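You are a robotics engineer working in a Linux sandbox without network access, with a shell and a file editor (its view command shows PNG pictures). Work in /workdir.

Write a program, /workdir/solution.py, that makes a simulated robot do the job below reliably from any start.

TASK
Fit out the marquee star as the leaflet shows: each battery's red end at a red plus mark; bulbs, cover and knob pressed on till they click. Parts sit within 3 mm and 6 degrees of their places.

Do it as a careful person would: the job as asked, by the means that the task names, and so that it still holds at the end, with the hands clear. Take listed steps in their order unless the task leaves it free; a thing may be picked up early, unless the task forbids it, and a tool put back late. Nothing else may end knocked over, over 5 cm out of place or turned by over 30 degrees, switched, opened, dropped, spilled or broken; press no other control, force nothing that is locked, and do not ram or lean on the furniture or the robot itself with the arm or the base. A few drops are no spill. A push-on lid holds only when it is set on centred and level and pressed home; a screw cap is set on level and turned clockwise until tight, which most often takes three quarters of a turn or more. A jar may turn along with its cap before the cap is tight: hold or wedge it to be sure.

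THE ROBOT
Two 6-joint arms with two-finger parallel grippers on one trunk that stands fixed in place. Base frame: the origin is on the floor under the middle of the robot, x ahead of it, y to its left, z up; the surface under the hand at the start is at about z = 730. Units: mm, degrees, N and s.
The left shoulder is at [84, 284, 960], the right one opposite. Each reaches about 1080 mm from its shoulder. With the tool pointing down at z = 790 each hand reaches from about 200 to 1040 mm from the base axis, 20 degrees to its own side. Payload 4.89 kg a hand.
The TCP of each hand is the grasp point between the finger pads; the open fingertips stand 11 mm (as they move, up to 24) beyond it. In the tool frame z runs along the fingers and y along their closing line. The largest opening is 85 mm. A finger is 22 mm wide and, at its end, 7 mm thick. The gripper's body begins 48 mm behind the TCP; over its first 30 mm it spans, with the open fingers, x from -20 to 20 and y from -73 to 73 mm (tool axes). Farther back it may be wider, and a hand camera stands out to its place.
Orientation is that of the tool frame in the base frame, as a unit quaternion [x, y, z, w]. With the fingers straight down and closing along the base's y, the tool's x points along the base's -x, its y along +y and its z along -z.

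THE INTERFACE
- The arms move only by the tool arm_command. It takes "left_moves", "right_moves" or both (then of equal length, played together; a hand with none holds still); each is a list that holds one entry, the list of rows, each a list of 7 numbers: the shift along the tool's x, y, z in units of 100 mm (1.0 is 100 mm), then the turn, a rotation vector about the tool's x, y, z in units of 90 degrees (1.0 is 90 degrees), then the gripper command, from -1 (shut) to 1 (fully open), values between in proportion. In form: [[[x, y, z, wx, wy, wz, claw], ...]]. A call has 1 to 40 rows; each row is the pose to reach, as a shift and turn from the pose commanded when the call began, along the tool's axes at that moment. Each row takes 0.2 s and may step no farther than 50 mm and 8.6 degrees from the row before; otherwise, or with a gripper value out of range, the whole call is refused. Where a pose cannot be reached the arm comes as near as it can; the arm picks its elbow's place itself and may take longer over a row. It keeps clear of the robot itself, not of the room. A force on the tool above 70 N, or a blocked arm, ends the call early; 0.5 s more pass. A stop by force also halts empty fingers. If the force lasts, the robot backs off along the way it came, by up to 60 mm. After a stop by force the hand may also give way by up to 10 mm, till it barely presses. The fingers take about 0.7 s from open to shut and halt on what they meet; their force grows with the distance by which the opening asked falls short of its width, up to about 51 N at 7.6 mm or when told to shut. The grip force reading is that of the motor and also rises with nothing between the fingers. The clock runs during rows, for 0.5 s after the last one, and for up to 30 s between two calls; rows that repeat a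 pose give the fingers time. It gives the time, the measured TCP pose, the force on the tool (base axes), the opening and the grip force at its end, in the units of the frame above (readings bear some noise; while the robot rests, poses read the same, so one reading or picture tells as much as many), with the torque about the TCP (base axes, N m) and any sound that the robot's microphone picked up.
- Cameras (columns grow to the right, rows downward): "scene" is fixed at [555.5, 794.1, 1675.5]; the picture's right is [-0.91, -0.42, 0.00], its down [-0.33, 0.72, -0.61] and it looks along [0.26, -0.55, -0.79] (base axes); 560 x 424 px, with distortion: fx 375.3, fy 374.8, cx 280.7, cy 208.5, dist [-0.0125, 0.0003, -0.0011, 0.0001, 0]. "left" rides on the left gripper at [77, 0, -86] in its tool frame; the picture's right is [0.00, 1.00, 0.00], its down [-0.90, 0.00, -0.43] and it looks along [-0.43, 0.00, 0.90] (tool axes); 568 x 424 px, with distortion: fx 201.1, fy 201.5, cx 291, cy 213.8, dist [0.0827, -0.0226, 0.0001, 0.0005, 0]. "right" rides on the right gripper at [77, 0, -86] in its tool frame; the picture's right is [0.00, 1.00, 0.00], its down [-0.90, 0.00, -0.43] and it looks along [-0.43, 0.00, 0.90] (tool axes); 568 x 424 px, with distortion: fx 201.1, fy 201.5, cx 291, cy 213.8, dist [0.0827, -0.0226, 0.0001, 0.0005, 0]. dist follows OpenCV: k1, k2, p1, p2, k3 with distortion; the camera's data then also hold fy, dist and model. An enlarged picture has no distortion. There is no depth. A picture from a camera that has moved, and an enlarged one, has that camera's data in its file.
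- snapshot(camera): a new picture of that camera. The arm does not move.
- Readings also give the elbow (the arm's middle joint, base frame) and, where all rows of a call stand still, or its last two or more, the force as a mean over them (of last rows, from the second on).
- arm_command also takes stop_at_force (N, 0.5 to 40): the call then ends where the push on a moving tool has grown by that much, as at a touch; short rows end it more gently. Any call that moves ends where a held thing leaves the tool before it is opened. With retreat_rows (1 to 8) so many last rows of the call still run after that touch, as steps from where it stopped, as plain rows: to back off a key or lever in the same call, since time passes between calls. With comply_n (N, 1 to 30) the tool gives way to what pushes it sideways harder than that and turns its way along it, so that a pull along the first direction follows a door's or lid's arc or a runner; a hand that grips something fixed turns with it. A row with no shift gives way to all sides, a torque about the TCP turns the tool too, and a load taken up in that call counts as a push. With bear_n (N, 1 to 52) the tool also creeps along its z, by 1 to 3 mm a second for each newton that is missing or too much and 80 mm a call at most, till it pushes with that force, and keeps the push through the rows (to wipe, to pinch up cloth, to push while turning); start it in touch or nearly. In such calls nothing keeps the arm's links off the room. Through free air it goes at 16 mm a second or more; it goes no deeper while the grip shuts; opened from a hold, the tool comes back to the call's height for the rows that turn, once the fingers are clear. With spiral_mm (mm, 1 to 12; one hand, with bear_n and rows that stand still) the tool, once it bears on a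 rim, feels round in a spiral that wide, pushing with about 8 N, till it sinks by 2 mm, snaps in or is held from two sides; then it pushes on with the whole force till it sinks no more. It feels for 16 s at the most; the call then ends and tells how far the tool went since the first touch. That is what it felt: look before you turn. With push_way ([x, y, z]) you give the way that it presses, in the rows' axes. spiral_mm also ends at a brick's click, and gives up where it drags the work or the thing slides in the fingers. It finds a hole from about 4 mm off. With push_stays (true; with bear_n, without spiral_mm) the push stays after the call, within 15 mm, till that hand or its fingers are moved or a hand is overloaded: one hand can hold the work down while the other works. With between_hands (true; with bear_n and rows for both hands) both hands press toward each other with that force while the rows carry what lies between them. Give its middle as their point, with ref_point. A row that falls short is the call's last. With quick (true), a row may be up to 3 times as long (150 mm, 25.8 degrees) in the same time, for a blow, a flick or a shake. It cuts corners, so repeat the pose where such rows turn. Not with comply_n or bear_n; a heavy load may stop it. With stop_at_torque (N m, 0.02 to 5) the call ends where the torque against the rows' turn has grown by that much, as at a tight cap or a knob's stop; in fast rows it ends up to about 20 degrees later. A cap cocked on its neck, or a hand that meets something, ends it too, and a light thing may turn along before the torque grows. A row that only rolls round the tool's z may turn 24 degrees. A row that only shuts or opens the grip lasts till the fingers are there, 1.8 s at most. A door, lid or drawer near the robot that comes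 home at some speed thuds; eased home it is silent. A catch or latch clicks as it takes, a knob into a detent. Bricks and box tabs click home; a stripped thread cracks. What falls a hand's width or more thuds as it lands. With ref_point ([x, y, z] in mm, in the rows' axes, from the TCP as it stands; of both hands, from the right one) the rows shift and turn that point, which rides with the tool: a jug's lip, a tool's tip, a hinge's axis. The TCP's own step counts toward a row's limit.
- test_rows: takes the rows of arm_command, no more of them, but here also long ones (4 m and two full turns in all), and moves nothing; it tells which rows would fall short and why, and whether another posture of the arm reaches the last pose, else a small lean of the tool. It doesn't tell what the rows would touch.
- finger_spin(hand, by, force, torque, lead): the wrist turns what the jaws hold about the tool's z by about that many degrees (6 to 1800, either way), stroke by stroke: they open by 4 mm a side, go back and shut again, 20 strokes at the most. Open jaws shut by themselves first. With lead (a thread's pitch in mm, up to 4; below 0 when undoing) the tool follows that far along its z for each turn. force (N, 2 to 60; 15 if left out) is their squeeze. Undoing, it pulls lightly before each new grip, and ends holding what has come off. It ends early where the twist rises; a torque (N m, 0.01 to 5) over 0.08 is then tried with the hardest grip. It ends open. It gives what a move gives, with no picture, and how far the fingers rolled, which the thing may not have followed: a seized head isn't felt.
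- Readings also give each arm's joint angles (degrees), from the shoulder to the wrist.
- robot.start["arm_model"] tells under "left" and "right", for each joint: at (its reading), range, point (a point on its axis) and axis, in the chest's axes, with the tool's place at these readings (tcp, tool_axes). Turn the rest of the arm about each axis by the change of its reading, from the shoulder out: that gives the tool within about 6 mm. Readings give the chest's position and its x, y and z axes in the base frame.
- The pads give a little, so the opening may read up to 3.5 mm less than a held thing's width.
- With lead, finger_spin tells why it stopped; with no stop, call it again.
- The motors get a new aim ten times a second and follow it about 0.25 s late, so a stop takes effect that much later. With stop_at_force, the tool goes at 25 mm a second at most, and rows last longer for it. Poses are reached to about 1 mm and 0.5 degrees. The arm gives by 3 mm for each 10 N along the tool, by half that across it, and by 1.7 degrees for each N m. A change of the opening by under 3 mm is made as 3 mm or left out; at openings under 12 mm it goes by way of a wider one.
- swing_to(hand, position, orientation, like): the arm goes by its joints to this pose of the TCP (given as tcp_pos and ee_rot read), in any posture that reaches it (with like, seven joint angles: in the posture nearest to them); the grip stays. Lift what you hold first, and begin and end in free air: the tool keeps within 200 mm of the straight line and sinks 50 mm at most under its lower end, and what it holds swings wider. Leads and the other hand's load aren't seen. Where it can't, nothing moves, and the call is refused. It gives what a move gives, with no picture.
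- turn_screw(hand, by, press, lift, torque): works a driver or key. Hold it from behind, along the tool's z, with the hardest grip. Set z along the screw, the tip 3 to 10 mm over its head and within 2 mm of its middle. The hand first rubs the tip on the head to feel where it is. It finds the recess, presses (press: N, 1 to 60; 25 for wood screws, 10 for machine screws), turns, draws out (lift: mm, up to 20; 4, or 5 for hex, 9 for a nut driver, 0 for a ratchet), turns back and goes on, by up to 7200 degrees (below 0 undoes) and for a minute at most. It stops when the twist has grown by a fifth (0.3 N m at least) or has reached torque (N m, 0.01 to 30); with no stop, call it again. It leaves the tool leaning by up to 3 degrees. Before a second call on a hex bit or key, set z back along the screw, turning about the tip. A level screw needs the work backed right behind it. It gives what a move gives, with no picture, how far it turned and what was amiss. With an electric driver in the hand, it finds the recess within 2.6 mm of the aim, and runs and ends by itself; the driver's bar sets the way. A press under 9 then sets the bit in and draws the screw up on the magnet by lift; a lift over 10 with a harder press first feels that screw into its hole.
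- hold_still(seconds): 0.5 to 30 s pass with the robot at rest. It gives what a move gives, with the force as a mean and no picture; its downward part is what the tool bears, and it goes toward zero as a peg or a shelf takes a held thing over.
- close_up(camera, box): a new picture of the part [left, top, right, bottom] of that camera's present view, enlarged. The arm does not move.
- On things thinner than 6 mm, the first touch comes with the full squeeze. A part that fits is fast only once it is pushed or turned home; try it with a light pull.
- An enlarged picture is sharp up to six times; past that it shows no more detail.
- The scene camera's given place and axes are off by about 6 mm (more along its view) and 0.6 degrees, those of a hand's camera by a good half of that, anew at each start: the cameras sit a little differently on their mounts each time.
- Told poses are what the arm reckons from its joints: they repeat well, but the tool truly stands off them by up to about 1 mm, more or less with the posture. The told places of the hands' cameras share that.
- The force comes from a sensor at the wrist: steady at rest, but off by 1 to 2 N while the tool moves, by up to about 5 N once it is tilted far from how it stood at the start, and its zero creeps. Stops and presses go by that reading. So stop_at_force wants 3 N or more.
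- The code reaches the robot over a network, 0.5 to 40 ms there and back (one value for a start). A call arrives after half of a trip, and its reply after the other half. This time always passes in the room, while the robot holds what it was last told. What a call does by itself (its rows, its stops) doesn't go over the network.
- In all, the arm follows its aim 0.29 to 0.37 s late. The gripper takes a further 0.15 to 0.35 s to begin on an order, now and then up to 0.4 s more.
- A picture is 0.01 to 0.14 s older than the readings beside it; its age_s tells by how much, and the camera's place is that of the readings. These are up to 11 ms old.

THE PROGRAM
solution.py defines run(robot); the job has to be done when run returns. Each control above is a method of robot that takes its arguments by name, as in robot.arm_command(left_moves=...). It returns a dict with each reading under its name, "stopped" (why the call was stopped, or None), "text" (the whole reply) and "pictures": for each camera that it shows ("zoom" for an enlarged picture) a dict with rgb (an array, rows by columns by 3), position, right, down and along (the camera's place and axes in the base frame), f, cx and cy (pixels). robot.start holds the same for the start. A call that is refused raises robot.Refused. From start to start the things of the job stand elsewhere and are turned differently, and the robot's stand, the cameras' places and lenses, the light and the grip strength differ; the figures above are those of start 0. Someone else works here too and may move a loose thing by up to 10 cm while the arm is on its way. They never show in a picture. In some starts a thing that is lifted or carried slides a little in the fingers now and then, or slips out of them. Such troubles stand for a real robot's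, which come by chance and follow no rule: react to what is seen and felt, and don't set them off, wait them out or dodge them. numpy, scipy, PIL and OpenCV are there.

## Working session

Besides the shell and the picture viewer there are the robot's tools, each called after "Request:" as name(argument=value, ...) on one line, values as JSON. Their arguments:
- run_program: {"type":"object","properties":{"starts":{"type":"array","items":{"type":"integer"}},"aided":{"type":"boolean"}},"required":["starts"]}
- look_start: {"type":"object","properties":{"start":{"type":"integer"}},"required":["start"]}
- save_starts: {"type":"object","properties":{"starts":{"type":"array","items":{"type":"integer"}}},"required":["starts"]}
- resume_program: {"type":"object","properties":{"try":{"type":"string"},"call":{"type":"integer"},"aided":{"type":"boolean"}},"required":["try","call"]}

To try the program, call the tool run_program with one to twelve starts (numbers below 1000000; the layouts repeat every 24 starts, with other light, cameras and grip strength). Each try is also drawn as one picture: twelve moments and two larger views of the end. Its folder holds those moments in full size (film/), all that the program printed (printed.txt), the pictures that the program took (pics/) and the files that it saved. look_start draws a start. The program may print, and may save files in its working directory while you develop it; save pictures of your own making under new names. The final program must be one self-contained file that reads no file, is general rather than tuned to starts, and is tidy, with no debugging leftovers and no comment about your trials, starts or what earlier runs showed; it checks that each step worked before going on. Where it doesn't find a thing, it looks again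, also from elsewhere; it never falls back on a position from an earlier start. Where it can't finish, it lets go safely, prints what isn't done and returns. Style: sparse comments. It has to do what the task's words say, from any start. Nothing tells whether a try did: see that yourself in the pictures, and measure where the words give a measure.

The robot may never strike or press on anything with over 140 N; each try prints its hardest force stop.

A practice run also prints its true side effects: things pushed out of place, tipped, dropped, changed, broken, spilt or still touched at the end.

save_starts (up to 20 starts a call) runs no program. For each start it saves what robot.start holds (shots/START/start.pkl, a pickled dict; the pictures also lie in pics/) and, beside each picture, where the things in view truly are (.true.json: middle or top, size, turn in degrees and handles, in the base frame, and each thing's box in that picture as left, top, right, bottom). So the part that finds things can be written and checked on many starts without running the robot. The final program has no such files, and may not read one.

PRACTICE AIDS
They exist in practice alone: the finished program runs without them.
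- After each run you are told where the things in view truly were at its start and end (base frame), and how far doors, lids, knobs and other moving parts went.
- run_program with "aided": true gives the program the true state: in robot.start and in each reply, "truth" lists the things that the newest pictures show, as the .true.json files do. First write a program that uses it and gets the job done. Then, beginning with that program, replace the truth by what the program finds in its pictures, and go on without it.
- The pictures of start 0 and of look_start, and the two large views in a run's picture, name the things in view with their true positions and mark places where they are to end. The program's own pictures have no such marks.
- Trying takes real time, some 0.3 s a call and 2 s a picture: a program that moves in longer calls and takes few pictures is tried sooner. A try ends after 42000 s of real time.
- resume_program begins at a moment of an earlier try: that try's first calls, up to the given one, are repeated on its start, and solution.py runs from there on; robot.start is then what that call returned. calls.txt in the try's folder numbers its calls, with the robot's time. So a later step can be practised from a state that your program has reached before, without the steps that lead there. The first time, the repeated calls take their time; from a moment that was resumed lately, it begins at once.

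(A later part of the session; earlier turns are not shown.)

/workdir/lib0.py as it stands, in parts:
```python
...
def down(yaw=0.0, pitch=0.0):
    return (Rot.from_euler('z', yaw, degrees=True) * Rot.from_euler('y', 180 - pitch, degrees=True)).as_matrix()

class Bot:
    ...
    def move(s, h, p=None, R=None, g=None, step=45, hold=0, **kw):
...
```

```bash
cd /workdir; ls -R runs/003_start0; head -c 4000 runs/003_start0/printed.txt; cat runs/003_start0/calls.txt | cut -c1-300
```

```text
runs/003_start0:
calls.txt
film
film.png
pics
printed.txt
solution.py

runs/003_start0/film:
00_0s.png
01_0s.png
02_0s.png
03_7s.png
04_7s.png
05_7s.png
06_7s.png
07_7s.png
08_7s.png
09_10s.png
10_10s.png
11_10s.png

runs/003_start0/pics:
000_left.json
000_left.png
000_right.json
000_right.png
000_scene.json
000_scene.png
002_left.json
002_left.png
003_zoom.json
003_zoom.png
005_left.json
005_left.png
008_right.json
008_right.png
009_zoom.json
009_zoom.png
011_right.json
011_right.png
012_zoom.json
012_zoom.png
['Refused', '__class__', '__delattr__', '__dict__', '__dir__', '__doc__', '__eq__', '__firstlineno__', '__format__', '__ge__', '__getattr__', '__getattribute__', '__getstate__', '__gt__', '__hash__', '__init__', '__init_subclass__', '__le__', '__lt__', '__module__', '__ne__', '__new__', '__reduce__', '__reduce_ex__', '__repr__', '__setattr__', '__sizeof__', '__static_attributes__', '__str__', '__subclasshook__', '__weakref__', '_answer', '_n', 'start']
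[{'name': 'marquee star', 'centre': [799.0, 100.0, 747.0], 'size': [276.0, 315.0, 34.0], 'yaw': -90.0, 'tilt': 0, 'foot_top_z': [730.0, 764.0]}, {'name': 'star battery', 'centre': [699.0, -145.0, 750.0], 'size': [50.0, 14.0, 14.0], 'yaw': -90.0, 'tilt': 9, 'foot_top_z': [742.0, 758.0]}, {'name': 'star battery', 'centre': [699.0, -250.0, 750.0], 'size': [50.0, 14.0, 14.0], 'yaw': -90.0, 'tilt': 9, 'foot_top_z': [742.0, 758.0]}, {'name': 'marquee bulb', 'centre': [861.0, -367.0, 744.0], 'size': [28.0, 27.0, 38.0], 'yaw': -36.0, 'tilt': 90, 'foot_top_z': [730.0, 757.0]}, {'name': 'marquee bulb', 'centre': [831.0, 485.0, 753.0], 'size': [28.0, 27.0, 38.0], 'yaw': -111.0, 'tilt': 90, 'foot_top_z': [739.0, 766.0]}, {'name': 'marquee bulb', 'centre': [785.0, -135.0, 758.0], 'size': [28.0, 27.0, 38.0], 'yaw': -90.0, 'tilt': 0, 'foot_top_z': [739.0, 777.0]}, {'name': 'marquee bulb', 'centre': [906.0, 545.0, 753.0], 'size': [28.0, 27.0, 38.0], 'yaw': -37.0, 'tilt': 90, 'foot_top_z': [739.0, 766.0]}, {'name': 'marquee bulb', 'centre': [865.0, -135.0, 758.0], 'size': [28.0, 27.0, 38.0], 'yaw': -90.0, 'tilt': 0, 'foot_top_z': [739.0, 777.0]}, {'name': 'marquee bulb', 'centre': [740.0, 413.0, 753.0], 'size': [28.0, 27.0, 38.0], 'yaw': -111.0, 'tilt': 90, 'foot_top_z': [739.0, 766.0]}, {'name': 'marquee bulb', 'centre': [784.0, -265.0, 753.0], 'size': [28.0, 27.0, 38.0], 'yaw': 46.0, 'tilt': 90, 'foot_top_z': [739.0, 766.0]}, {'name': 'marquee bulb', 'centre': [741.0, 622.0, 744.0], 'size': [28.0, 27.0, 38.0], 'yaw': 125.0, 'tilt': 90, 'foot_top_z': [729.0, 759.0]}, {'name': 'marquee bulb', 'centre': [979.0, -325.0, 744.0], 'size': [28.0, 27.0, 38.0], 'yaw': -6.0, 'tilt': 90, 'foot_top_z': [728.0, 760.0]}, {'name': 'marquee bulb', 'centre': [740.0, 367.0, 753.0], 'size': [28.0, 27.0, 38.0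], 'yaw': 149.0, 'tilt': 90, 'foot_top_z': [736.0, 769.0]}, {'name': 'marquee bulb', 'centre': [884.0, 221.0, 744.0], 'size': [28.0, 27.0, 38.0], 'yaw': 60.0, 'tilt': 90, 'foot_top_z': [730.0, 757.0]}, {'name': 'battery cover', 'centre': [665.0, 344.0, 748.0], 'size': [69.0, 51.0, 19.0], 'yaw': 25.0, 'tilt': 0, 'foot_top_z': [739.0, 758.0]}, {'name': 'dimmer knob', 'centre': [627.0, 267.0, 741.0], 'size': [22.0, 22.0, 18.0], 'yaw': 125.0, 'tilt': 90, 'foot_top_z': [727.0, 754.0]}]
t: 2.4
left_tcp_pos: [829.9, 420.4, 1049.7]
left_ee_rot: [0.001, 0.966, 0.0, 0.258]
left_wrist_force: [0.0, -1.9, 0.0]
left_ft_torque: [0.26, 0.0, 0.16]
left_opening: 85.1
left_gripper_force: 0.1
left_joint angles: [-12.0, 25.0, 0.0, 85.0, 139.4, 84.1, -10.5]
left_elbow: [238.0, 449.8, 1345.0]
right_tcp_pos: [621.4, -225.0, 1078.9]
right_ee_rot: [0.0, 1.0, -0.001, 0.0]
right_wrist_force: [-0.1, 0.1, -0.1]
right_ft_torque: [-0.01, -0.03, 0.0]
right_opening: 85.1
right_gripper_force: 0.1
right_joint angles: [6.2, 12.3, 0.0, 85.6, 98.0, 90.1, 6.2]
right_elbow: [148.9, -403.0, 1375.0]
left joints allow a turn about the tool's z of: [160.0, -180.0]
chest position: [0.1, 0.3, 959.9]
chest axes: [[1.0, -0.0001, -0.0001], [0.0001, 1.0, 0.0], [0.0001, 0.0, 1.0]] dict_keys(['stopped', 'text', 't', 'left_tcp_pos', 'left_ee_rot', 'left_wrist_force', 'left_ft_torque', 'left_opening', 'left_gripper_force', 'left_joint angles', 'left_elbow', 'right_tcp_pos', 'right_ee_rot', 'right_wrist_force', 'right_ft_torque', 'right_opening', 'right_gripper_force', 'right_joint angles', 'right_elbow', "left joints allow a turn about the tool's z of", 'chest position', 'chest axes', 'truth', 'pictures']) dict_keys([])
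taken dict_keys(['stopped', 'text', 'taken',1 2.4 s arm_command
2 2.5 s snapshot
3 2.5 s close_up
4 4.6 s arm_command
5 4.7 s snapshot
6 7.1 s arm_command
7 7.1 s snapshot
8 7.1 s close_up
9 9.5 s arm_command
10 9.5 s snapshot
11 9.6 s close_up
```

View /workdir/runs/003_start0/film.png

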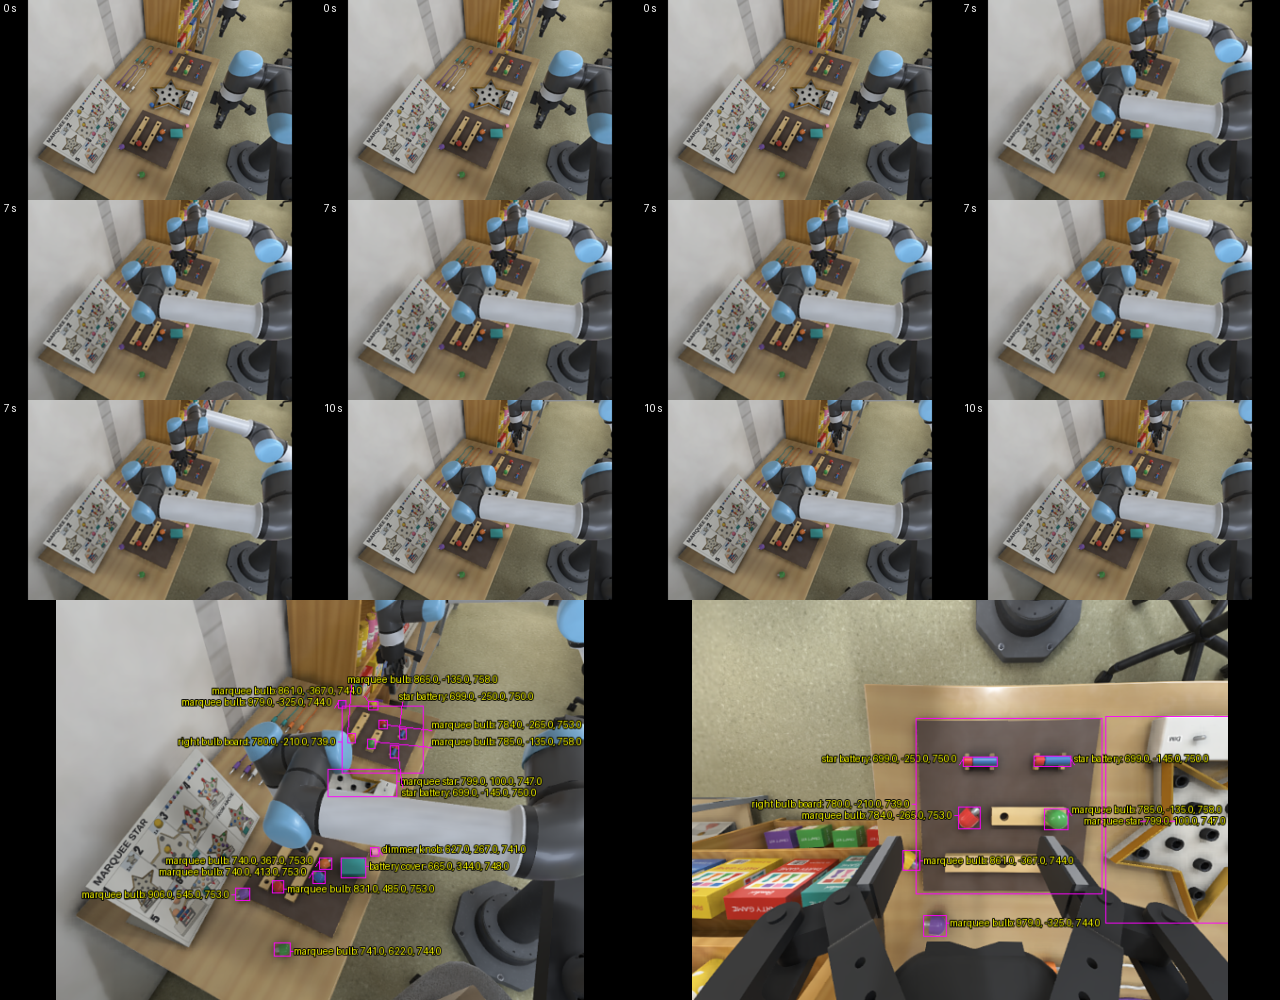

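```bash
cd /workdir; cat > mont.py <<'E'
import cv2,numpy as np,sys
out=sys.argv[1]; cols=int(sys.argv[2]); fs=sys.argv[3:]
ims=[]
for f in fs:
    i=cv2.imread(f); c=np.zeros((430,572,3),np.uint8)
    s=min(1,430/i.shape[0],572/i.shape[1])
    if s<1: i=cv2.resize(i,None,fx=s,fy=s,interpolation=cv2.INTER_AREA)
    c[:i.shape[0],:i.shape[1]]=i[:430,:572]
    cv2.putText(c,f.split('/')[-1][:-4],(3,14),0,0.5,(0,255,255),1); ims.append(c)
while len(ims)%cols: ims.append(ims[0]*0)
cv2.imwrite(out,np.vstack([np.hstack(ims[i:i+cols]) for i in range(0,len(ims),cols)]))
E
python3 mont.py tmp/a.png 3 runs/003_start0/pics/0{02,03,05,08,09,12}*.png
```

```text
(no output)
```

View /workdir/tmp/a.png

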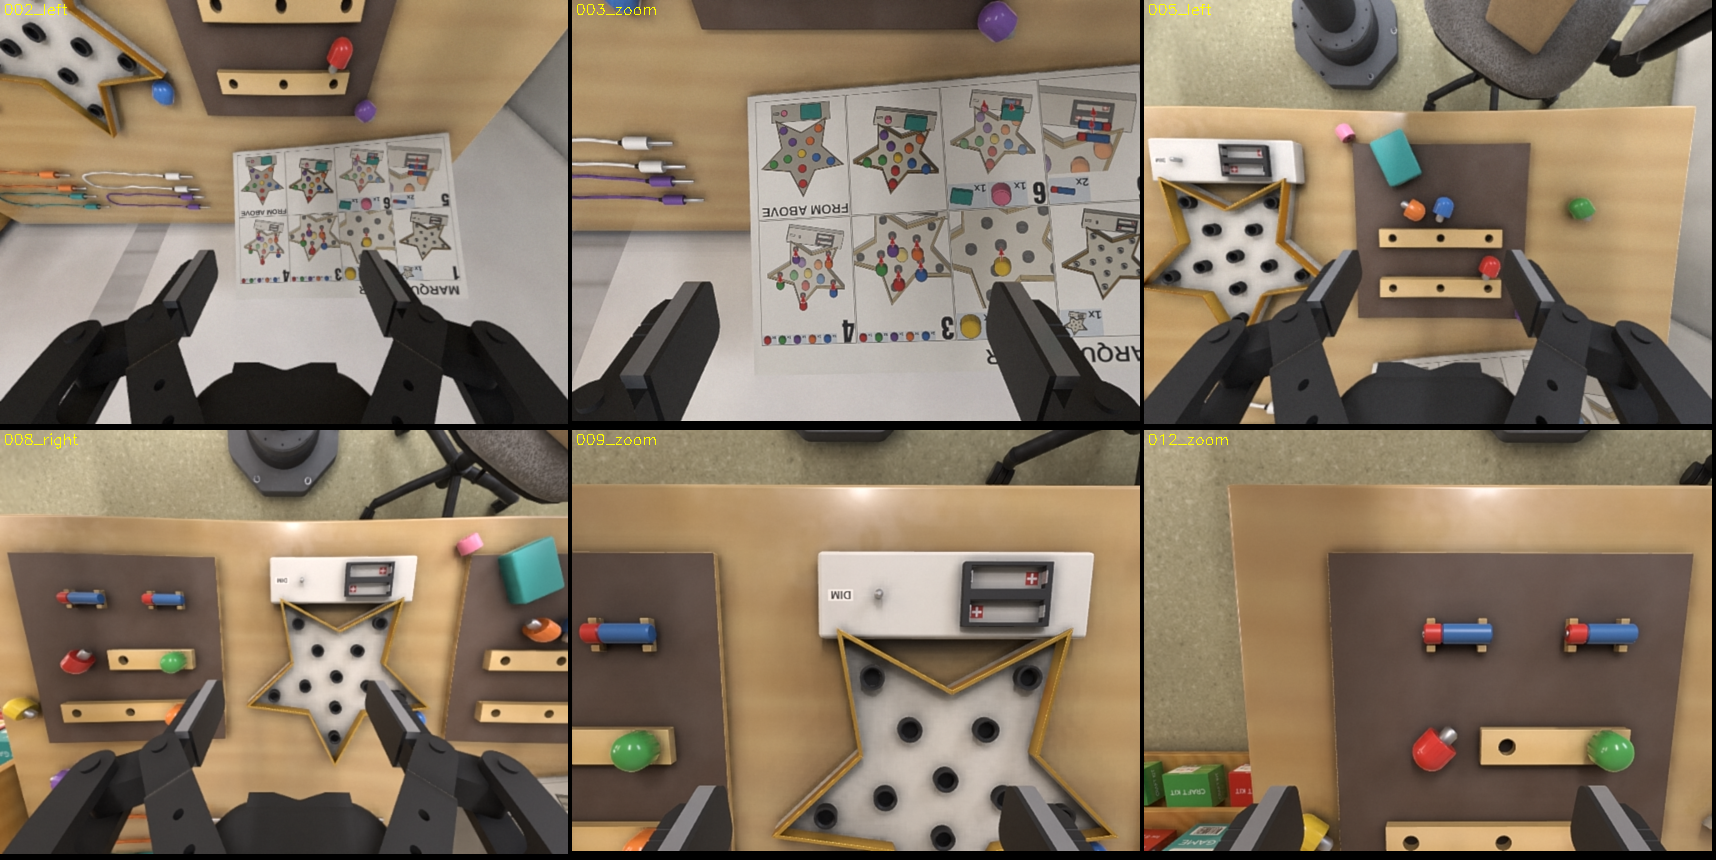

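```bash
cd /workdir; cat >> lib0.py <<'E'

def proj(c, P):
    P = np.asarray(P, float) - c['position']
    x, y, z = P @ c['right'], P @ c['down'], P @ c['along']
    x, y = x / z, y / z
    if 'dist' in c:
        k1, k2, p1, p2, k3 = c['dist']; r2 = x * x + y * y; k = 1 + k1 * r2 + k2 * r2 * r2
        x, y = x * k + 2 * p1 * x * y + p2 * (r2 + 2 * x * x), y * k + p1 * (r2 + 2 * y * y) + 2 * p2 * x * y
    return np.stack([c['f'] * x + c['cx'], c.get('fy', c['f']) * y + c['cy']], -1)

def zoom(robot, h, c, P, w):
    u, v = proj(c, P); hh = w * 424 / 568
    u = np.clip(u, w / 2, 560 - w / 2); v = np.clip(v, hh / 2, 424 - hh / 2)
    return robot.close_up(camera=h, box=[int(u - w / 2), int(v - hh / 2), int(u + w / 2), int(v + hh / 2)])['pictures']['zoom']
E
cat lib0.py > solution.py; cat >> solution.py <<'E'
def run(robot):
    b = Bot(robot)
    r = b.move('left', [900, 470, 960], down(0, 30))
    c = robot.snapshot(camera='left')['pictures']['left']
    for y in (130, 220):
        for x in (130, 230, 330):
            robot.close_up(camera='left', box=[x, y, x+130, y+97])
    r = b.move('left', [700, 330, 860], down(0, -20))
    c = robot.snapshot(camera='left')['pictures']['left']
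    for P in ([627,267,741],[665,344,748],[740,390,753]):
        zoom(robot, 'left', c, P, 110)
    r = b.move('left', [560, 300, 790], down(0, 45))
    c = robot.snapshot(camera='left')['pictures']['left']
    for P in ([627,267,741],[665,344,748],[740,390,753]):
        zoom(robot, 'left', c, P, 95)
    r = b.move('left', [560, 300, 900], down(0, 45))
    r = b.move('left', [690, 100, 830], down(0, -20))
    c = robot.snapshot(camera='left')['pictures']['left']
    for P in ([675,145,760],[675,45,760]):
        zoom(robot, 'left', c, P, 110)
    r = b.move('left', [600, 100, 800], down(0, 30))
    c = robot.snapshot(camera='left')['pictures']['left']
    for P in ([675,145,760],[675,45,760],[820,100,750]):
        zoom(robot, 'left', c, P, 100)
E
```

```text
(no output)
```

Request:
run_program(starts=[0])

```text
start 0: the program ran to its end; ended at 14 s after 28 calls; force stops 0; side effects: none; picture: runs/005_start0/film.png
truly, at the start (base frame, mm): marquee star middle [799.0, 100.0, 747.0], turned -90.0 degrees; star battery middle [699.0, -145.0, 750.0], turned -90.0 degrees; star battery middle [699.0, -250.0, 750.0], turned -90.0 degrees; marquee bulb middle [861.0, -367.0, 744.0], turned -36.0 degrees; marquee bulb middle [831.0, 485.0, 753.0], turned -111.0 degrees; marquee bulb middle [785.0, -135.0, 758.0], turned -90.0 degrees; marquee bulb middle [906.0, 545.0, 753.0], turned -37.0 degrees; marquee bulb middle [865.0, -135.0, 758.0], turned -90.0 degrees; marquee bulb middle [740.0, 413.0, 753.0], turned -111.0 degrees; marquee bulb middle [784.0, -265.0, 753.0], turned 46.0 degrees; marquee bulb middle [741.0, 622.0, 744.0], turned 125.0 degrees; marquee bulb middle [979.0, -325.0, 744.0], turned -6.0 degrees; marquee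 bulb middle [740.0, 367.0, 753.0], turned 149.0 degrees; marquee bulb middle [884.0, 221.0, 744.0], turned 60.0 degrees; battery cover middle [665.0, 344.0, 748.0], turned 25.0 degrees; dimmer knob middle [627.0, 267.0, 741.0], turned 125.0 degrees
truly, at the end (base frame, mm): marquee star middle [799.0, 100.0, 747.0], turned -90.0 degrees; star battery middle [699.0, -145.0, 750.0], turned -90.0 degrees; star battery middle [699.0, -250.0, 750.0], turned -90.0 degrees; marquee bulb middle [861.0, -367.0, 744.0], turned -36.0 degrees; marquee bulb middle [831.0, 485.0, 753.0], turned -111.0 degrees; marquee bulb middle [785.0, -135.0, 758.0], turned -90.0 degrees; marquee bulb middle [906.0, 545.0, 753.0], turned -37.0 degrees; marquee bulb middle [865.0, -135.0, 758.0], turned -90.0 degrees; marquee bulb middle [740.0, 413.0, 753.0], turned -111.0 degrees; marquee bulb middle [784.0, -265.0, 753.0], turned 46.0 degrees; marquee bulb middle [741.0, 622.0, 744.0], turned 125.0 degrees; marquee bulb middle [979.0, -325.0, 744.0], turned -6.0 degrees; marquee bulb middle [740.0, 367.0, 753.0], turned 149.0 degrees; marquee bulb middle [884.0, 221.0, 744.0], turned 60.0 degrees; battery cover middle [665.0, 344.0, 748.0], turned 25.0 degrees; dimmer knob middle [627.0, 267.0, 741.0], turned 125.0 degrees
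```

```bash
cd /workdir; ls runs/005_start0/pics/*.png | xargs -n1 basename | tr '\n' ' '; python3 - <<'E'
import cv2,numpy as np,glob
fs=sorted(glob.glob('runs/005_start0/pics/*zoom.png'))
ims=[cv2.resize(cv2.imread(f),(568,424)) for f in fs[:6]]
m=np.vstack([np.hstack(ims[:3]),np.hstack(ims[3:])])[::-1,::-1]
cv2.imwrite('tmp/a.png',m)
E
python3 mont.py tmp/b.png 3 $(ls runs/005_start0/pics/*zoom.png | tail -n +7)
```

```text
000_left.png 000_right.png 000_scene.png 002_left.png 003_zoom.png 004_zoom.png 005_zoom.png 006_zoom.png 007_zoom.png 008_zoom.png 011_left.png 012_zoom.png 013_zoom.png 014_zoom.png 016_left.png 017_zoom.png 018_zoom.png 019_zoom.png 023_left.png 024_zoom.png 025_zoom.png 027_left.png 028_zoom.png 029_zoom.png 030_zoom.png 
```

View /workdir/tmp/a.png

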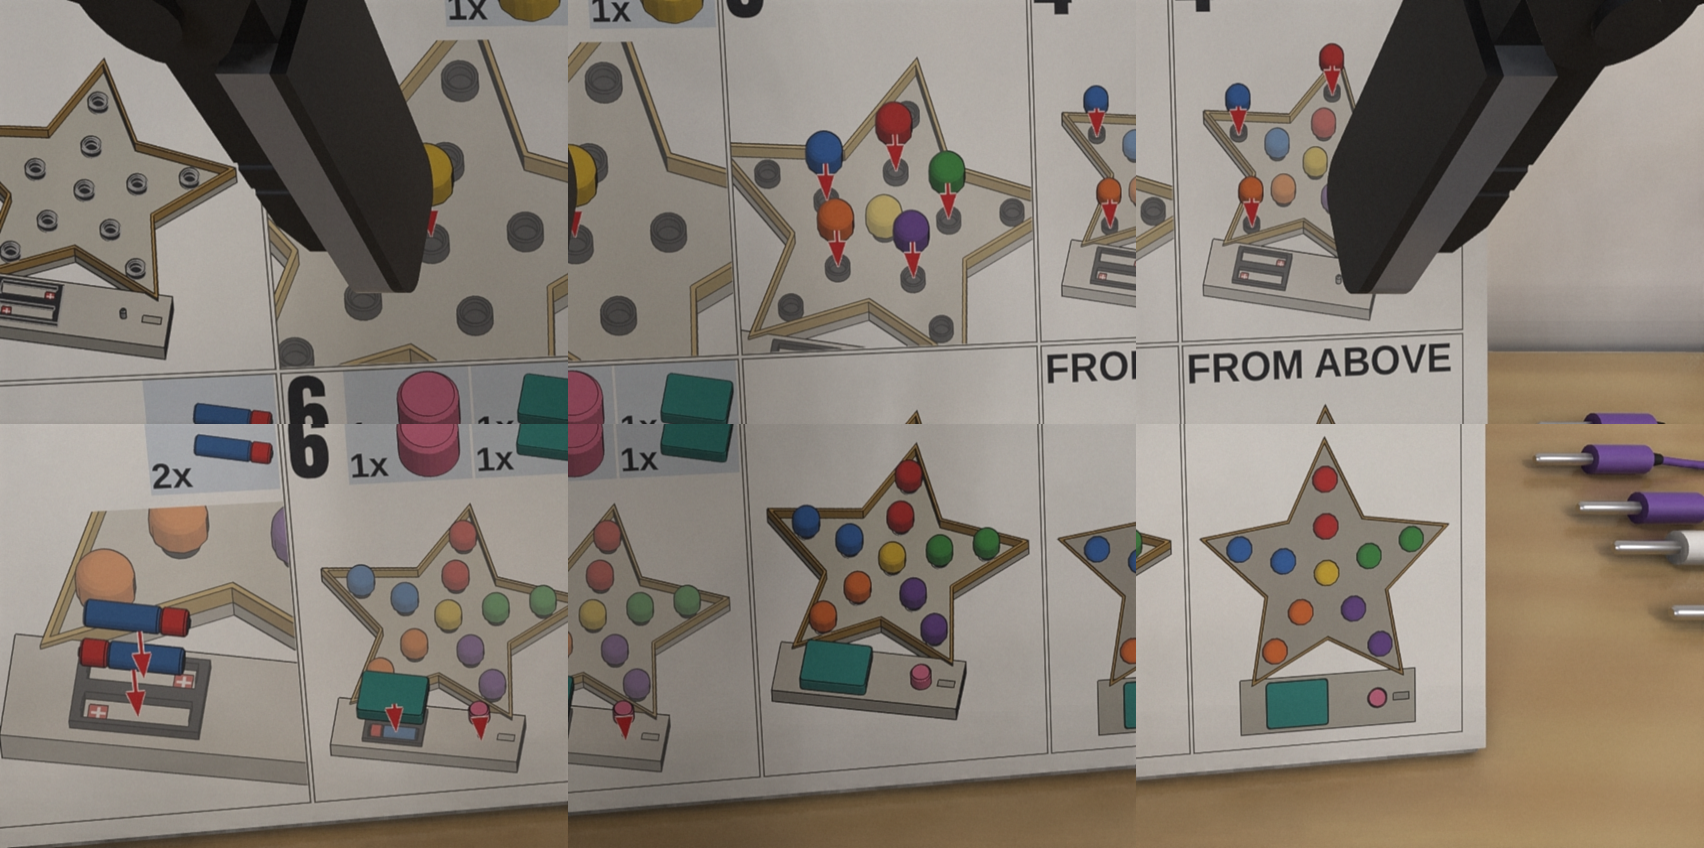

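View /workdir/tmp/b.png

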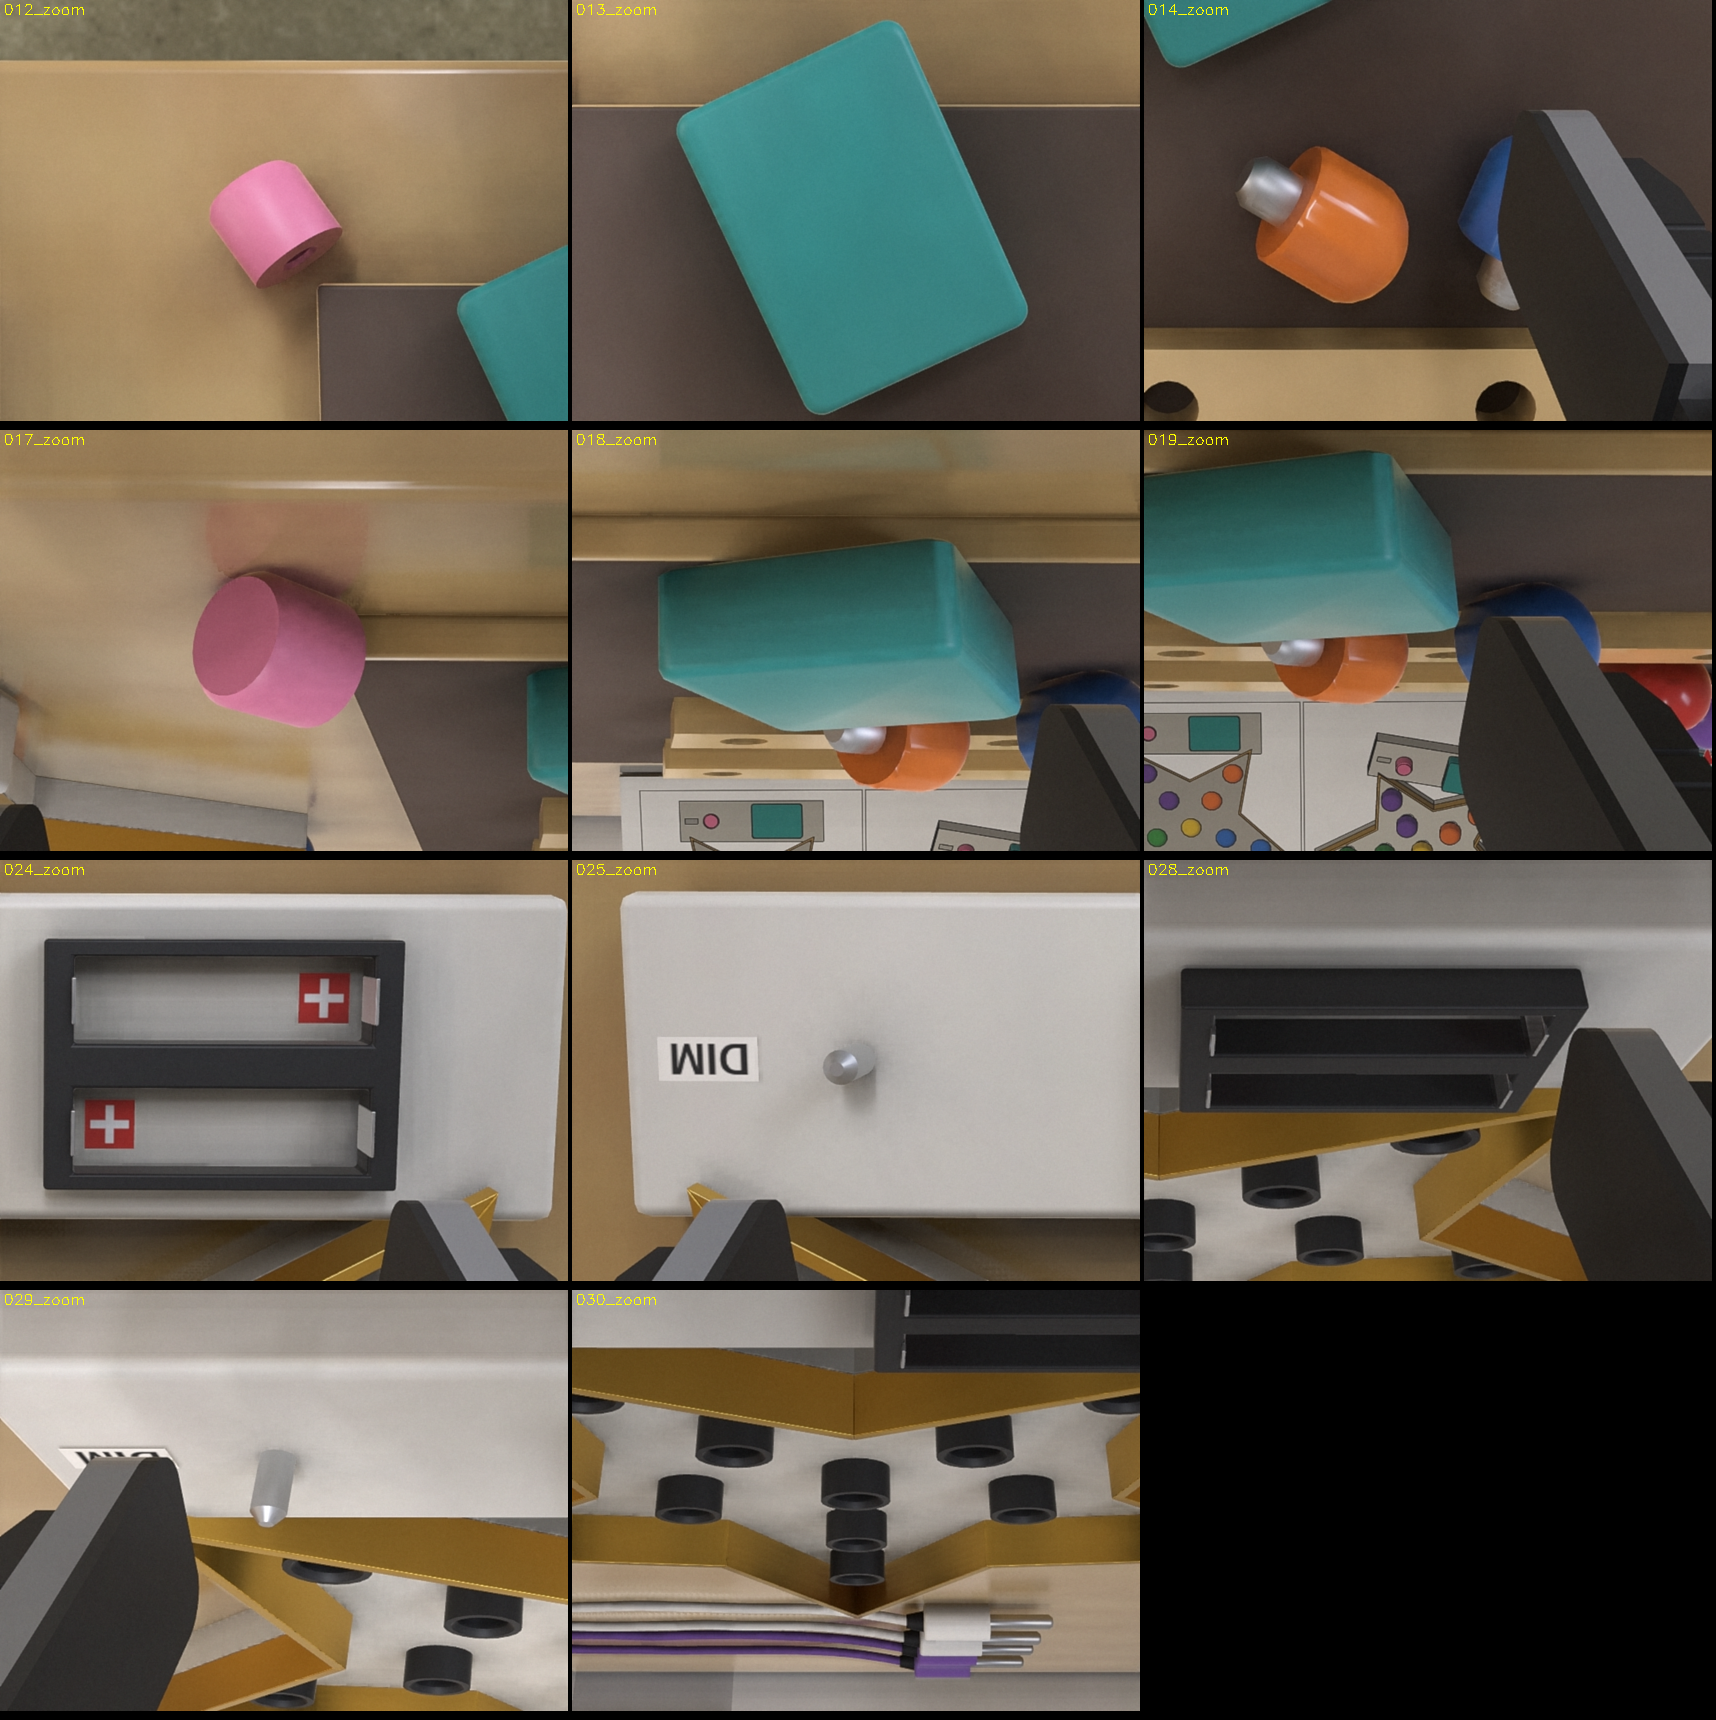

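```bash
cd /workdir; mkdir -p src
cat > src/a_base.py <<'E'
import itertools

import cv2
import numpy as np
from scipy import ndimage
from scipy.optimize import least_squares
from scipy.spatial.transform import Rotation

X, Y, Z = np.eye(3)


class Trouble(Exception):
    """A step did not work."""


# ---------------------------------------------------------------- geometry

def unit(v):
    return v / np.linalg.norm(v, axis=-1, keepdims=True)


def turn(axis, degrees):
    return Rotation.from_rotvec(np.asarray(axis, float) * degrees, degrees=True).as_matrix()


def heading(degrees):
    return np.array([np.cos(np.radians(degrees)), np.sin(np.radians(degrees)), 0.0])


def bearing(v):
    return np.degrees(np.arctan2(v[1], v[0]))


def angle(a, b):
    return np.degrees(np.arccos(np.clip(unit(a) @ unit(b), -1, 1)))


def wrap(degrees, period=360):
    return (degrees + period / 2) % period - period / 2


def axes_from(z, x):
    """Right-handed axes with this z and an x as near as possible to the given one."""
    z = unit(z)
    y = unit(np.cross(z, x))
    return np.column_stack([np.cross(y, z), y, z])


class Pose:
    def __init__(self, p=(0, 0, 0), R=None):
        self.p = np.array(p, float)
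        self.R = np.eye(3) if R is None else np.array(R, float)
        self.x, self.y, self.z = self.R.T

    def __matmul__(self, other):
        return Pose(self(other.p), self.R @ other.R)

    def __call__(self, points):
        return np.asarray(points, float) @ self.R.T + self.p

    def inv(self):
        return Pose(-self.R.T @ self.p, self.R.T)

    def shifted(self, by):
        return Pose(self.p + by, self.R)


class View:
    """A picture, with the place of the camera as told and as corrected by its hand's calibration."""

    def __init__(self, picture, arm=None):
        self.rgb = np.asarray(picture["rgb"], np.uint8)
        self.told = Pose(picture["position"], axes_from(np.array(picture["along"]), np.array(picture["right"])))
        self.f = np.array([picture["f"], picture.get("fy", picture["f"])])
        self.c = np.array([picture["cx"], picture["cy"]])
        self.dist = np.array(picture.get("dist", np.zeros(5)), float)
        self.arm = arm
        self.opening = arm.opening if arm else None

    @property
    def pose(self):
        return self.told @ self.arm.correction if self.arm else self.told

    @property
    def tool(self):
        return self.told @ self.arm.mount.inv()

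    def project(self, points):
        pose = self.pose
        q = (np.asarray(points, float) - pose.p) @ pose.R
        depth = np.maximum(q[..., 2], 1.0)
        x, y = q[..., 0] / depth, q[..., 1] / depth
        if self.dist.any():
            k1, k2, p1, p2, k3 = self.dist
            r2 = np.minimum(x * x + y * y, 3.2)
            k = 1 + r2 * (k1 + r2 * (k2 + r2 * k3))
            x, y = x * k + 2 * p1 * x * y + p2 * (r2 + 2 * x * x), y * k + p1 * (r2 + 2 * y * y) + 2 * p2 * x * y
        return np.stack([x, y], -1) * self.f + self.c

    def rays(self, pixels):
        matrix = np.array([[self.f[0], 0, self.c[0]], [0, self.f[1], self.c[1]], [0, 0, 1]])
        xy = cv2.undistortPoints(np.asarray(pixels, float).reshape(-1, 1, 2), matrix, self.dist).reshape(-1, 2)
        return unit(np.column_stack([xy, np.ones(len(xy))]) @ self.pose.R.T)

    def on_level(self, pixels, z):
        rays, eye = self.rays(pixels), self.pose.p
        return eye + rays * ((z - eye[2]) / rays[:, 2:])

    def shows(self, pixels, margin=2):
        size = np.array(self.rgb.shape[1::-1])
        return np.all((pixels >= margin) & (pixels <= size - 1 - margin), -1)


# ---------------------------------------------------------------- the arms

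class Arm:
    def __init__(self, robot, side):
        self.robot, self.side = robot, side
        start = robot.start
        self.read(start)
        self.home = self.pose
        self.claw = 1.0
        self.mount = self.pose.inv() @ View(start["pictures"][side]).told
        self.correction = Pose()
        self.lens = View(start["pictures"][side], self)
        model = start["arm_model"][side]
        point, across = np.array(model["point"]), np.array(model["axis"][1])
        flat = point - np.outer(point @ across, across)
        self.shoulder = point[0] + start["chest position"]
        self.upper, self.fore, self.link = (np.linalg.norm(flat[b] - flat[a]) for a, b in ((1, 3), (3, 4), (4, 6)))
        self.offset = (point[5] - point[0]) @ across
        to_tcp = np.array(model["tcp"]) - point[5]
        self.link = abs(to_tcp @ model["axis"][5])
        self.hand = abs(to_tcp @ model["axis"][6])

    def read(self, reply):
        self.reply = reply
        self.pose = Pose(reply[self.side + "_tcp_pos"], Rotation.from_quat(reply[self.side + "_ee_rot"]).as_matrix())
        self.opening = reply[self.side + "_opening"]
        self.force = np.array(reply[self.side + "_wrist_force"])
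        return reply

    def wrist(self, p, z):
        """The wrist's middle, the normal of the arm's plane and the direction of the last link."""
        middle = p - self.hand * z
        out = middle - self.shoulder
        swing = bearing(out) - np.degrees(np.arcsin(np.clip(self.offset / np.hypot(*out[:2]), -1, 1)))
        across = heading(swing + 90)
        return middle, across, unit(np.cross(z, across))

    def roll(self, pose):
        link = self.wrist(pose.p, pose.z)[2]
        return np.degrees(np.arctan2(np.cross(-link, pose.x) @ pose.z, -link @ pose.x))

    def rolled(self, p, z, roll):
        return Pose(p, axes_from(z, -self.wrist(p, z)[2]) @ turn(Z, roll))

    def slack(self, pose):
        """By how many mm the arm could stretch further."""
        middle, across, link = self.wrist(pose.p, pose.z)
        return self.upper + self.fore - np.linalg.norm(middle - self.link * link - self.offset * across - self.shoulder)

    def reaches(self, pose):
        return 14 < self.slack(pose) < 520 and abs(self.roll(pose)) < 168

    def between(self, a, b, step=40.0):
        """Poses from a to b on a straight line, with the wrist rolling the way its joint allows."""
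        roll_a, roll_b = self.roll(a), self.roll(b)
        n = max(1, int(np.ceil(np.linalg.norm(b.p - a.p) / step)))
        while True:
            way = [self.rolled(a.p + s * (b.p - a.p), unit(a.z + s * (b.z - a.z)), roll_a + s * (roll_b - roll_a))
                   for s in np.arange(1, n + 1) / n]
            worst = max(np.degrees(Rotation.from_matrix(u.R.T @ v.R).magnitude()) for u, v in zip([a] + way, way))
            if worst < 8.2:
                return way
            n = max(n + 1, int(np.ceil(n * worst / 8.0)))

    def command(self, poses, **options):
        back = self.pose.inv()
        rows = []
        for pose in poses:
            step = back @ pose
            rows.append([*map(float, step.p / 100), *map(float, Rotation.from_matrix(step.R).as_rotvec(degrees=True) / 90), self.claw])
        return self.read(self.robot.arm_command(**{self.side + "_moves": [rows]}, **options))

    def go(self, *goals, step=40.0, rest=1, **options):
        """Moves through the goals; tells whether the arm got there without a stop."""
        way = []
        for goal in goals:
            way += self.between(way[-1] if way else self.pose, goal, step)
        way += [way[-1]] * rest
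        while way:
            n = 1
            while n < min(40, len(way)) and Rotation.from_matrix(self.pose.R.T @ way[n].R).magnitude() < 2.6:
                n += 1
            if self.command(way[:n], **options)["stopped"]:
                return False
            way = way[n:]
        return True

    def set_opening(self, mm):
        self.claw = float(np.clip(mm / 42.5 - 1, -1, 1))

    def grip(self, mm):
        self.set_opening(mm)
        self.command([self.pose] * 3)

    def snapshot(self):
        return View(self.robot.snapshot(camera=self.side)["pictures"][self.side], self)

    def close_up(self, point, radius):
        """An enlarged picture of the ball of this radius about the point."""
        self.lens.told = self.pose @ self.mount
        pixels = self.lens.project(point + radius * BALL)
        size = np.array(self.lens.rgb.shape[1::-1])
        half = size / 2 * np.clip(np.max(np.ptp(pixels, axis=0) / size), 1 / 6, 0.95)
        middle = np.clip((pixels.min(0) + pixels.max(0)) / 2, half, size - half)
        box = [int(round(v)) for v in (*(middle - half), *(middle + half))]
        return View(self.robot.close_up(camera=self.side, box=box)["pictures"]["zoom"], self)

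    def aimed(self, point, distance, R, off=0.0):
        """The tool pose with axes R whose camera has the point that far ahead, off degrees above its middle."""
        ahead = self.mount.R @ turn(X, off) @ Z
        return Pose(point - R @ (self.mount.p + distance * ahead), R)


BALL = unit(np.array([v for v in itertools.product((-1.0, 0.0, 1.0), repeat=3) if any(v)]))


def leaning(way, tilt):
    """Tool axes pointing down and by tilt degrees toward the bearing way, the camera on the side away from it."""
    return turn(Z, way) @ turn(Y, 180 - tilt)
E
cat > src/dev.py <<'E'


import pickle as _pk
_LOG = []
def keep(tag, v, **kw):
    _LOG.append(dict(tag=tag, png=cv2.imencode('.png', v.rgb)[1], told=(v.told.p, v.told.R), f=v.f, c=v.c, dist=v.dist, side=v.arm.side if v.arm else None,
                     opening=v.opening, mount=(v.arm.mount.p, v.arm.mount.R) if v.arm else None,
                     corr=(v.arm.correction.p, v.arm.correction.R) if v.arm else None, **kw))
    return v
def dump():
    _pk.dump(_LOG, open('views.pkl', 'wb'))
E
cat > exp1.py <<'E'

def run(robot):
    L, R = Arm(robot, 'left'), Arm(robot, 'right')
    for a in (L, R): print(a.shoulder, a.upper, a.fore, a.link, a.hand, a.offset, a.mount.p, a.mount.R, a.roll(a.pose), a.slack(a.pose))
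    def go(a, pose):
        ok = a.go(pose, rest=2)
        print(a.side, ok, np.round(a.pose.p - pose.p, 1), round(a.roll(pose), 1), round(a.slack(pose)), a.reply[a.side + '_joint angles'])
    # gripper portraits: the left camera looks at the right hand
    P = np.array([620, -110, 960.])
    go(R, Pose(P, leaning(0, 0)))
    go(L, L.aimed(P + [0, 0, 50], 330, leaning(-90, 65), 0))
    keep('g_side_wide', L.snapshot(), other=(R.pose.p, R.pose.R))
    for way, name in ((0, 'side'), (90, 'front')):
        go(R, Pose(P, leaning(way, 0)))
        for o in (85, 38, 0):
            R.grip(o)
            if name == 'side' and o != 38: continue
            keep(f'g_{name}_{o}', L.close_up(P + [0, 0, 55], 100), other=(R.pose.p, R.pose.R), o=R.opening)
            keep(f'g_{name}_{o}z', L.close_up(P + [0, 0, 10], 45), other=(R.pose.p, R.pose.R), o=R.opening)
    R.grip(85)
    go(R, Pose([500, -330, 1000], leaning(0, 0)))
    go(L, Pose([600, 250, 1000], leaning(0, 0)))
    S = np.array([770, 100, 750.])
    for a, ways in ((L, ((0, -20), (0, 20), (-90, 0), (-90, 25), (90, -25), (90, 10), (-160, -30), (130, -20))), (R, ((20, -10), (20, 25), (90, 20), (-90, -30), (150, -20)))):
        for way, tilt in ways:
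            go(a, a.aimed(S, 260, leaning(way, tilt), 14))
            keep('star', a.snapshot())
            keep('starz', a.close_up(np.array([811, 100, 750.]), 70))
            keep('bayz', a.close_up(np.array([673, 105, 750.]), 70))
        go(a, Pose([500, 330 if a is L else -330, 1000], leaning(0, 0)))
    dump()
E
cat src/a_base.py src/dev.py exp1.py > solution.py
```

```text
(no output)
```

Request:
run_program(starts=[0], aided=true)

```text
start 0: the program ran to its end; ended at 106 s after 82 calls; force stops 0; side effects: none; picture: runs/006_start0/film.png
truly, at the start (base frame, mm): marquee star middle [799.0, 100.0, 747.0], turned -90.0 degrees; star battery middle [699.0, -145.0, 750.0], turned -90.0 degrees; star battery middle [699.0, -250.0, 750.0], turned -90.0 degrees; marquee bulb middle [861.0, -367.0, 744.0], turned -36.0 degrees; marquee bulb middle [831.0, 485.0, 753.0], turned -111.0 degrees; marquee bulb middle [785.0, -135.0, 758.0], turned -90.0 degrees; marquee bulb middle [906.0, 545.0, 753.0], turned -37.0 degrees; marquee bulb middle [865.0, -135.0, 758.0], turned -90.0 degrees; marquee bulb middle [740.0, 413.0, 753.0], turned -111.0 degrees; marquee bulb middle [784.0, -265.0, 753.0], turned 46.0 degrees; marquee bulb middle [741.0, 622.0, 744.0], turned 125.0 degrees; marquee bulb middle [979.0, -325.0, 744.0], turned -6.0 degrees; marquee bulb middle [740.0, 367.0, 753.0], turned 149.0 degrees; marquee bulb middle [884.0, 221.0, 744.0], turned 60.0 degrees; battery cover middle [665.0, 344.0, 748.0], turned 25.0 degrees; dimmer knob middle [627.0, 267.0, 741.0], turned 125.0 degrees
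truly, at the end (base frame, mm): marquee star middle [799.0, 100.0, 747.0], turned -90.0 degrees; star battery middle [699.0, -145.0, 750.0], turned -90.0 degrees; star battery middle [699.0, -250.0, 750.0], turned -90.0 degrees; marquee bulb middle [861.0, -367.0, 744.0], turned -36.0 degrees; marquee bulb middle [831.0, 485.0, 753.0], turned -111.0 degrees; marquee bulb middle [785.0, -135.0, 758.0], turned -90.0 degrees; marquee bulb middle [906.0, 545.0, 753.0], turned -37.0 degrees; marquee bulb middle [865.0, -135.0, 758.0], turned -90.0 degrees; marquee bulb middle [740.0, 413.0, 753.0], turned -111.0 degrees; marquee bulb middle [784.0, -265.0, 753.0], turned 46.0 degrees; marquee bulb middle [741.0, 622.0, 744.0], turned 125.0 degrees; marquee bulb middle [979.0, -325.0, 744.0], turned -6.0 degrees; marquee bulb middle [740.0, 367.0, 753.0], turned 149.0 degrees; marquee bulb middle [884.0, 221.0, 744.0], turned 60.0 degrees; battery cover middle [665.0, 344.0, 748.0], turned 25.0 degrees; dimmer knob middle [627.0, 267.0, 741.0], turned 125.0 degrees
[ 60.  420.2 959.9] 425.0102259227408 392.02438693186866 100.01121999999997 242.04583999999997 -133.97735999999998 [ 76.000848     0.34799915 -85.8       ] [[ 1.77410715e-03 -9.02493523e-01 -4.30699772e-01]
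 [ 9.99997218e-01  2.27053669e-03 -6.38594352e-04]
 [ 1.55424690e-03 -4.30697441e-01  9.02495041e-01]] 10.067660812897772 341.75103169005894
[  60.  -419.8  959.9] 425.0102313463846 391.9475853511139 100.04767999999999 241.98750999999996 134.01015 [ 77.4          0.82919817 -85.4018292 ] [[ 9.26645215e-04 -9.02592653e-01 -4.30494651e-01]
 [ 9.99998379e-01  1.50111219e-03 -9.94783845e-04]
 [ 1.54410536e-03 -4.30493031e-01  9.02592580e-01]] 6.151682504205312 217.13323845950083
right True [-0.1  0.   0.1] 16.9 238 [16.9, 22.7, 0.0, 89.8, 112.5, 90.1, 16.9]
left True [-0.3  0.3  0. ] 100.5 323 [-4.5, 16.4, 0.0, 105.8, 112.8, 25.4, -100.3]
right True [-0.1  0.1  0. ] 16.9 238 [16.9, 22.7, 0.0, 89.8, 112.5, 90.1, 16.9]
right True [ 0.1  0.2 -0.4] -73.1 238 [16.9, 22.7, 0.0, 89.8, 112.4, 90.1, -72.9]
right True [ 0.5 -1.  -1.8] -5.8 384 [-6.2, -4.8, 0.0, 116.2, 111.1, 89.5, -6.6]
left True [ 0.4 -0.1 -0.1] -3.8 286 [3.8, 11.2, 0.0, 99.0, 110.3, 90.1, 3.9]
left True [-24.8  13.4   9.4] -11.2 -33 [11.5, 73.4, 0.0, 3.5, 59.3, 86.5, 10.3]
left True [ 0.5 -0.1  0.4] -16.0 232 [16.9, 33.0, 0.0, 88.5, 140.6, 95.7, 16.1]
left True [-0.5  0.5 -0.3] 73.9 110 [16.1, 44.8, 0.0, 60.1, 104.6, 90.1, -74.1]
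left True [-0.1 -0.7  0.1] 87.0 177 [2.8, 37.8, 0.0, 77.2, 116.7, 65.1, -86.5]
left True [ 0.2 -0.3 -0. ] -89.2 190 [-0.7, 37.9, 0.0, 79.8, 117.5, 65.0, 89.3]
left True [ 0.1 -0.   0.4] -108.0 99 [17.8, 46.0, 0.0, 57.4, 100.7, 99.6, 107.9]
left True [-0.3  0.5  0. ] 137.6 279 [26.5, 33.4, 0.0, 97.8, 153.0, 111.4, -137.8]
left True [ 0.2 -0.2 -0.7] -137.5 273 [5.7, 29.1, 0.0, 96.7, 140.4, 76.3, 137.4]
left True [-0.4  0.1  1.3] 5.8 384 [-5.8, -5.1, 0.0, 116.0, 110.9, 90.0, -5.8]
right True [-43.3 -62.   12.5] 6.6 -73 [24.5, 72.4, 0.0, 4.3, 68.5, 89.6, 5.0]
right True [ 0.2 -0.5 -0.2] 8.1 170 [28.9, 42.3, 0.0, 75.3, 142.1, 93.6, 8.3]
right True [0.1 0.5 0.6] -68.7 90 [20.1, 50.2, 0.0, 54.4, 112.0, 71.1, -68.9]
right True [ 0.4 -0.4  0.3] 104.1 150 [12.4, 45.9, 0.0, 70.4, 123.4, 61.0, 104.3]
right True [ 0.1  0.4 -0.3] -113.9 83 [37.4, 53.1, 0.0, 51.8, 112.8, 108.2, -113.9]
right True [-0.1  0.1 -0.1] -5.8 384 [-5.7, -4.9, 0.0, 116.1, 111.0, 90.1, -5.7]
```

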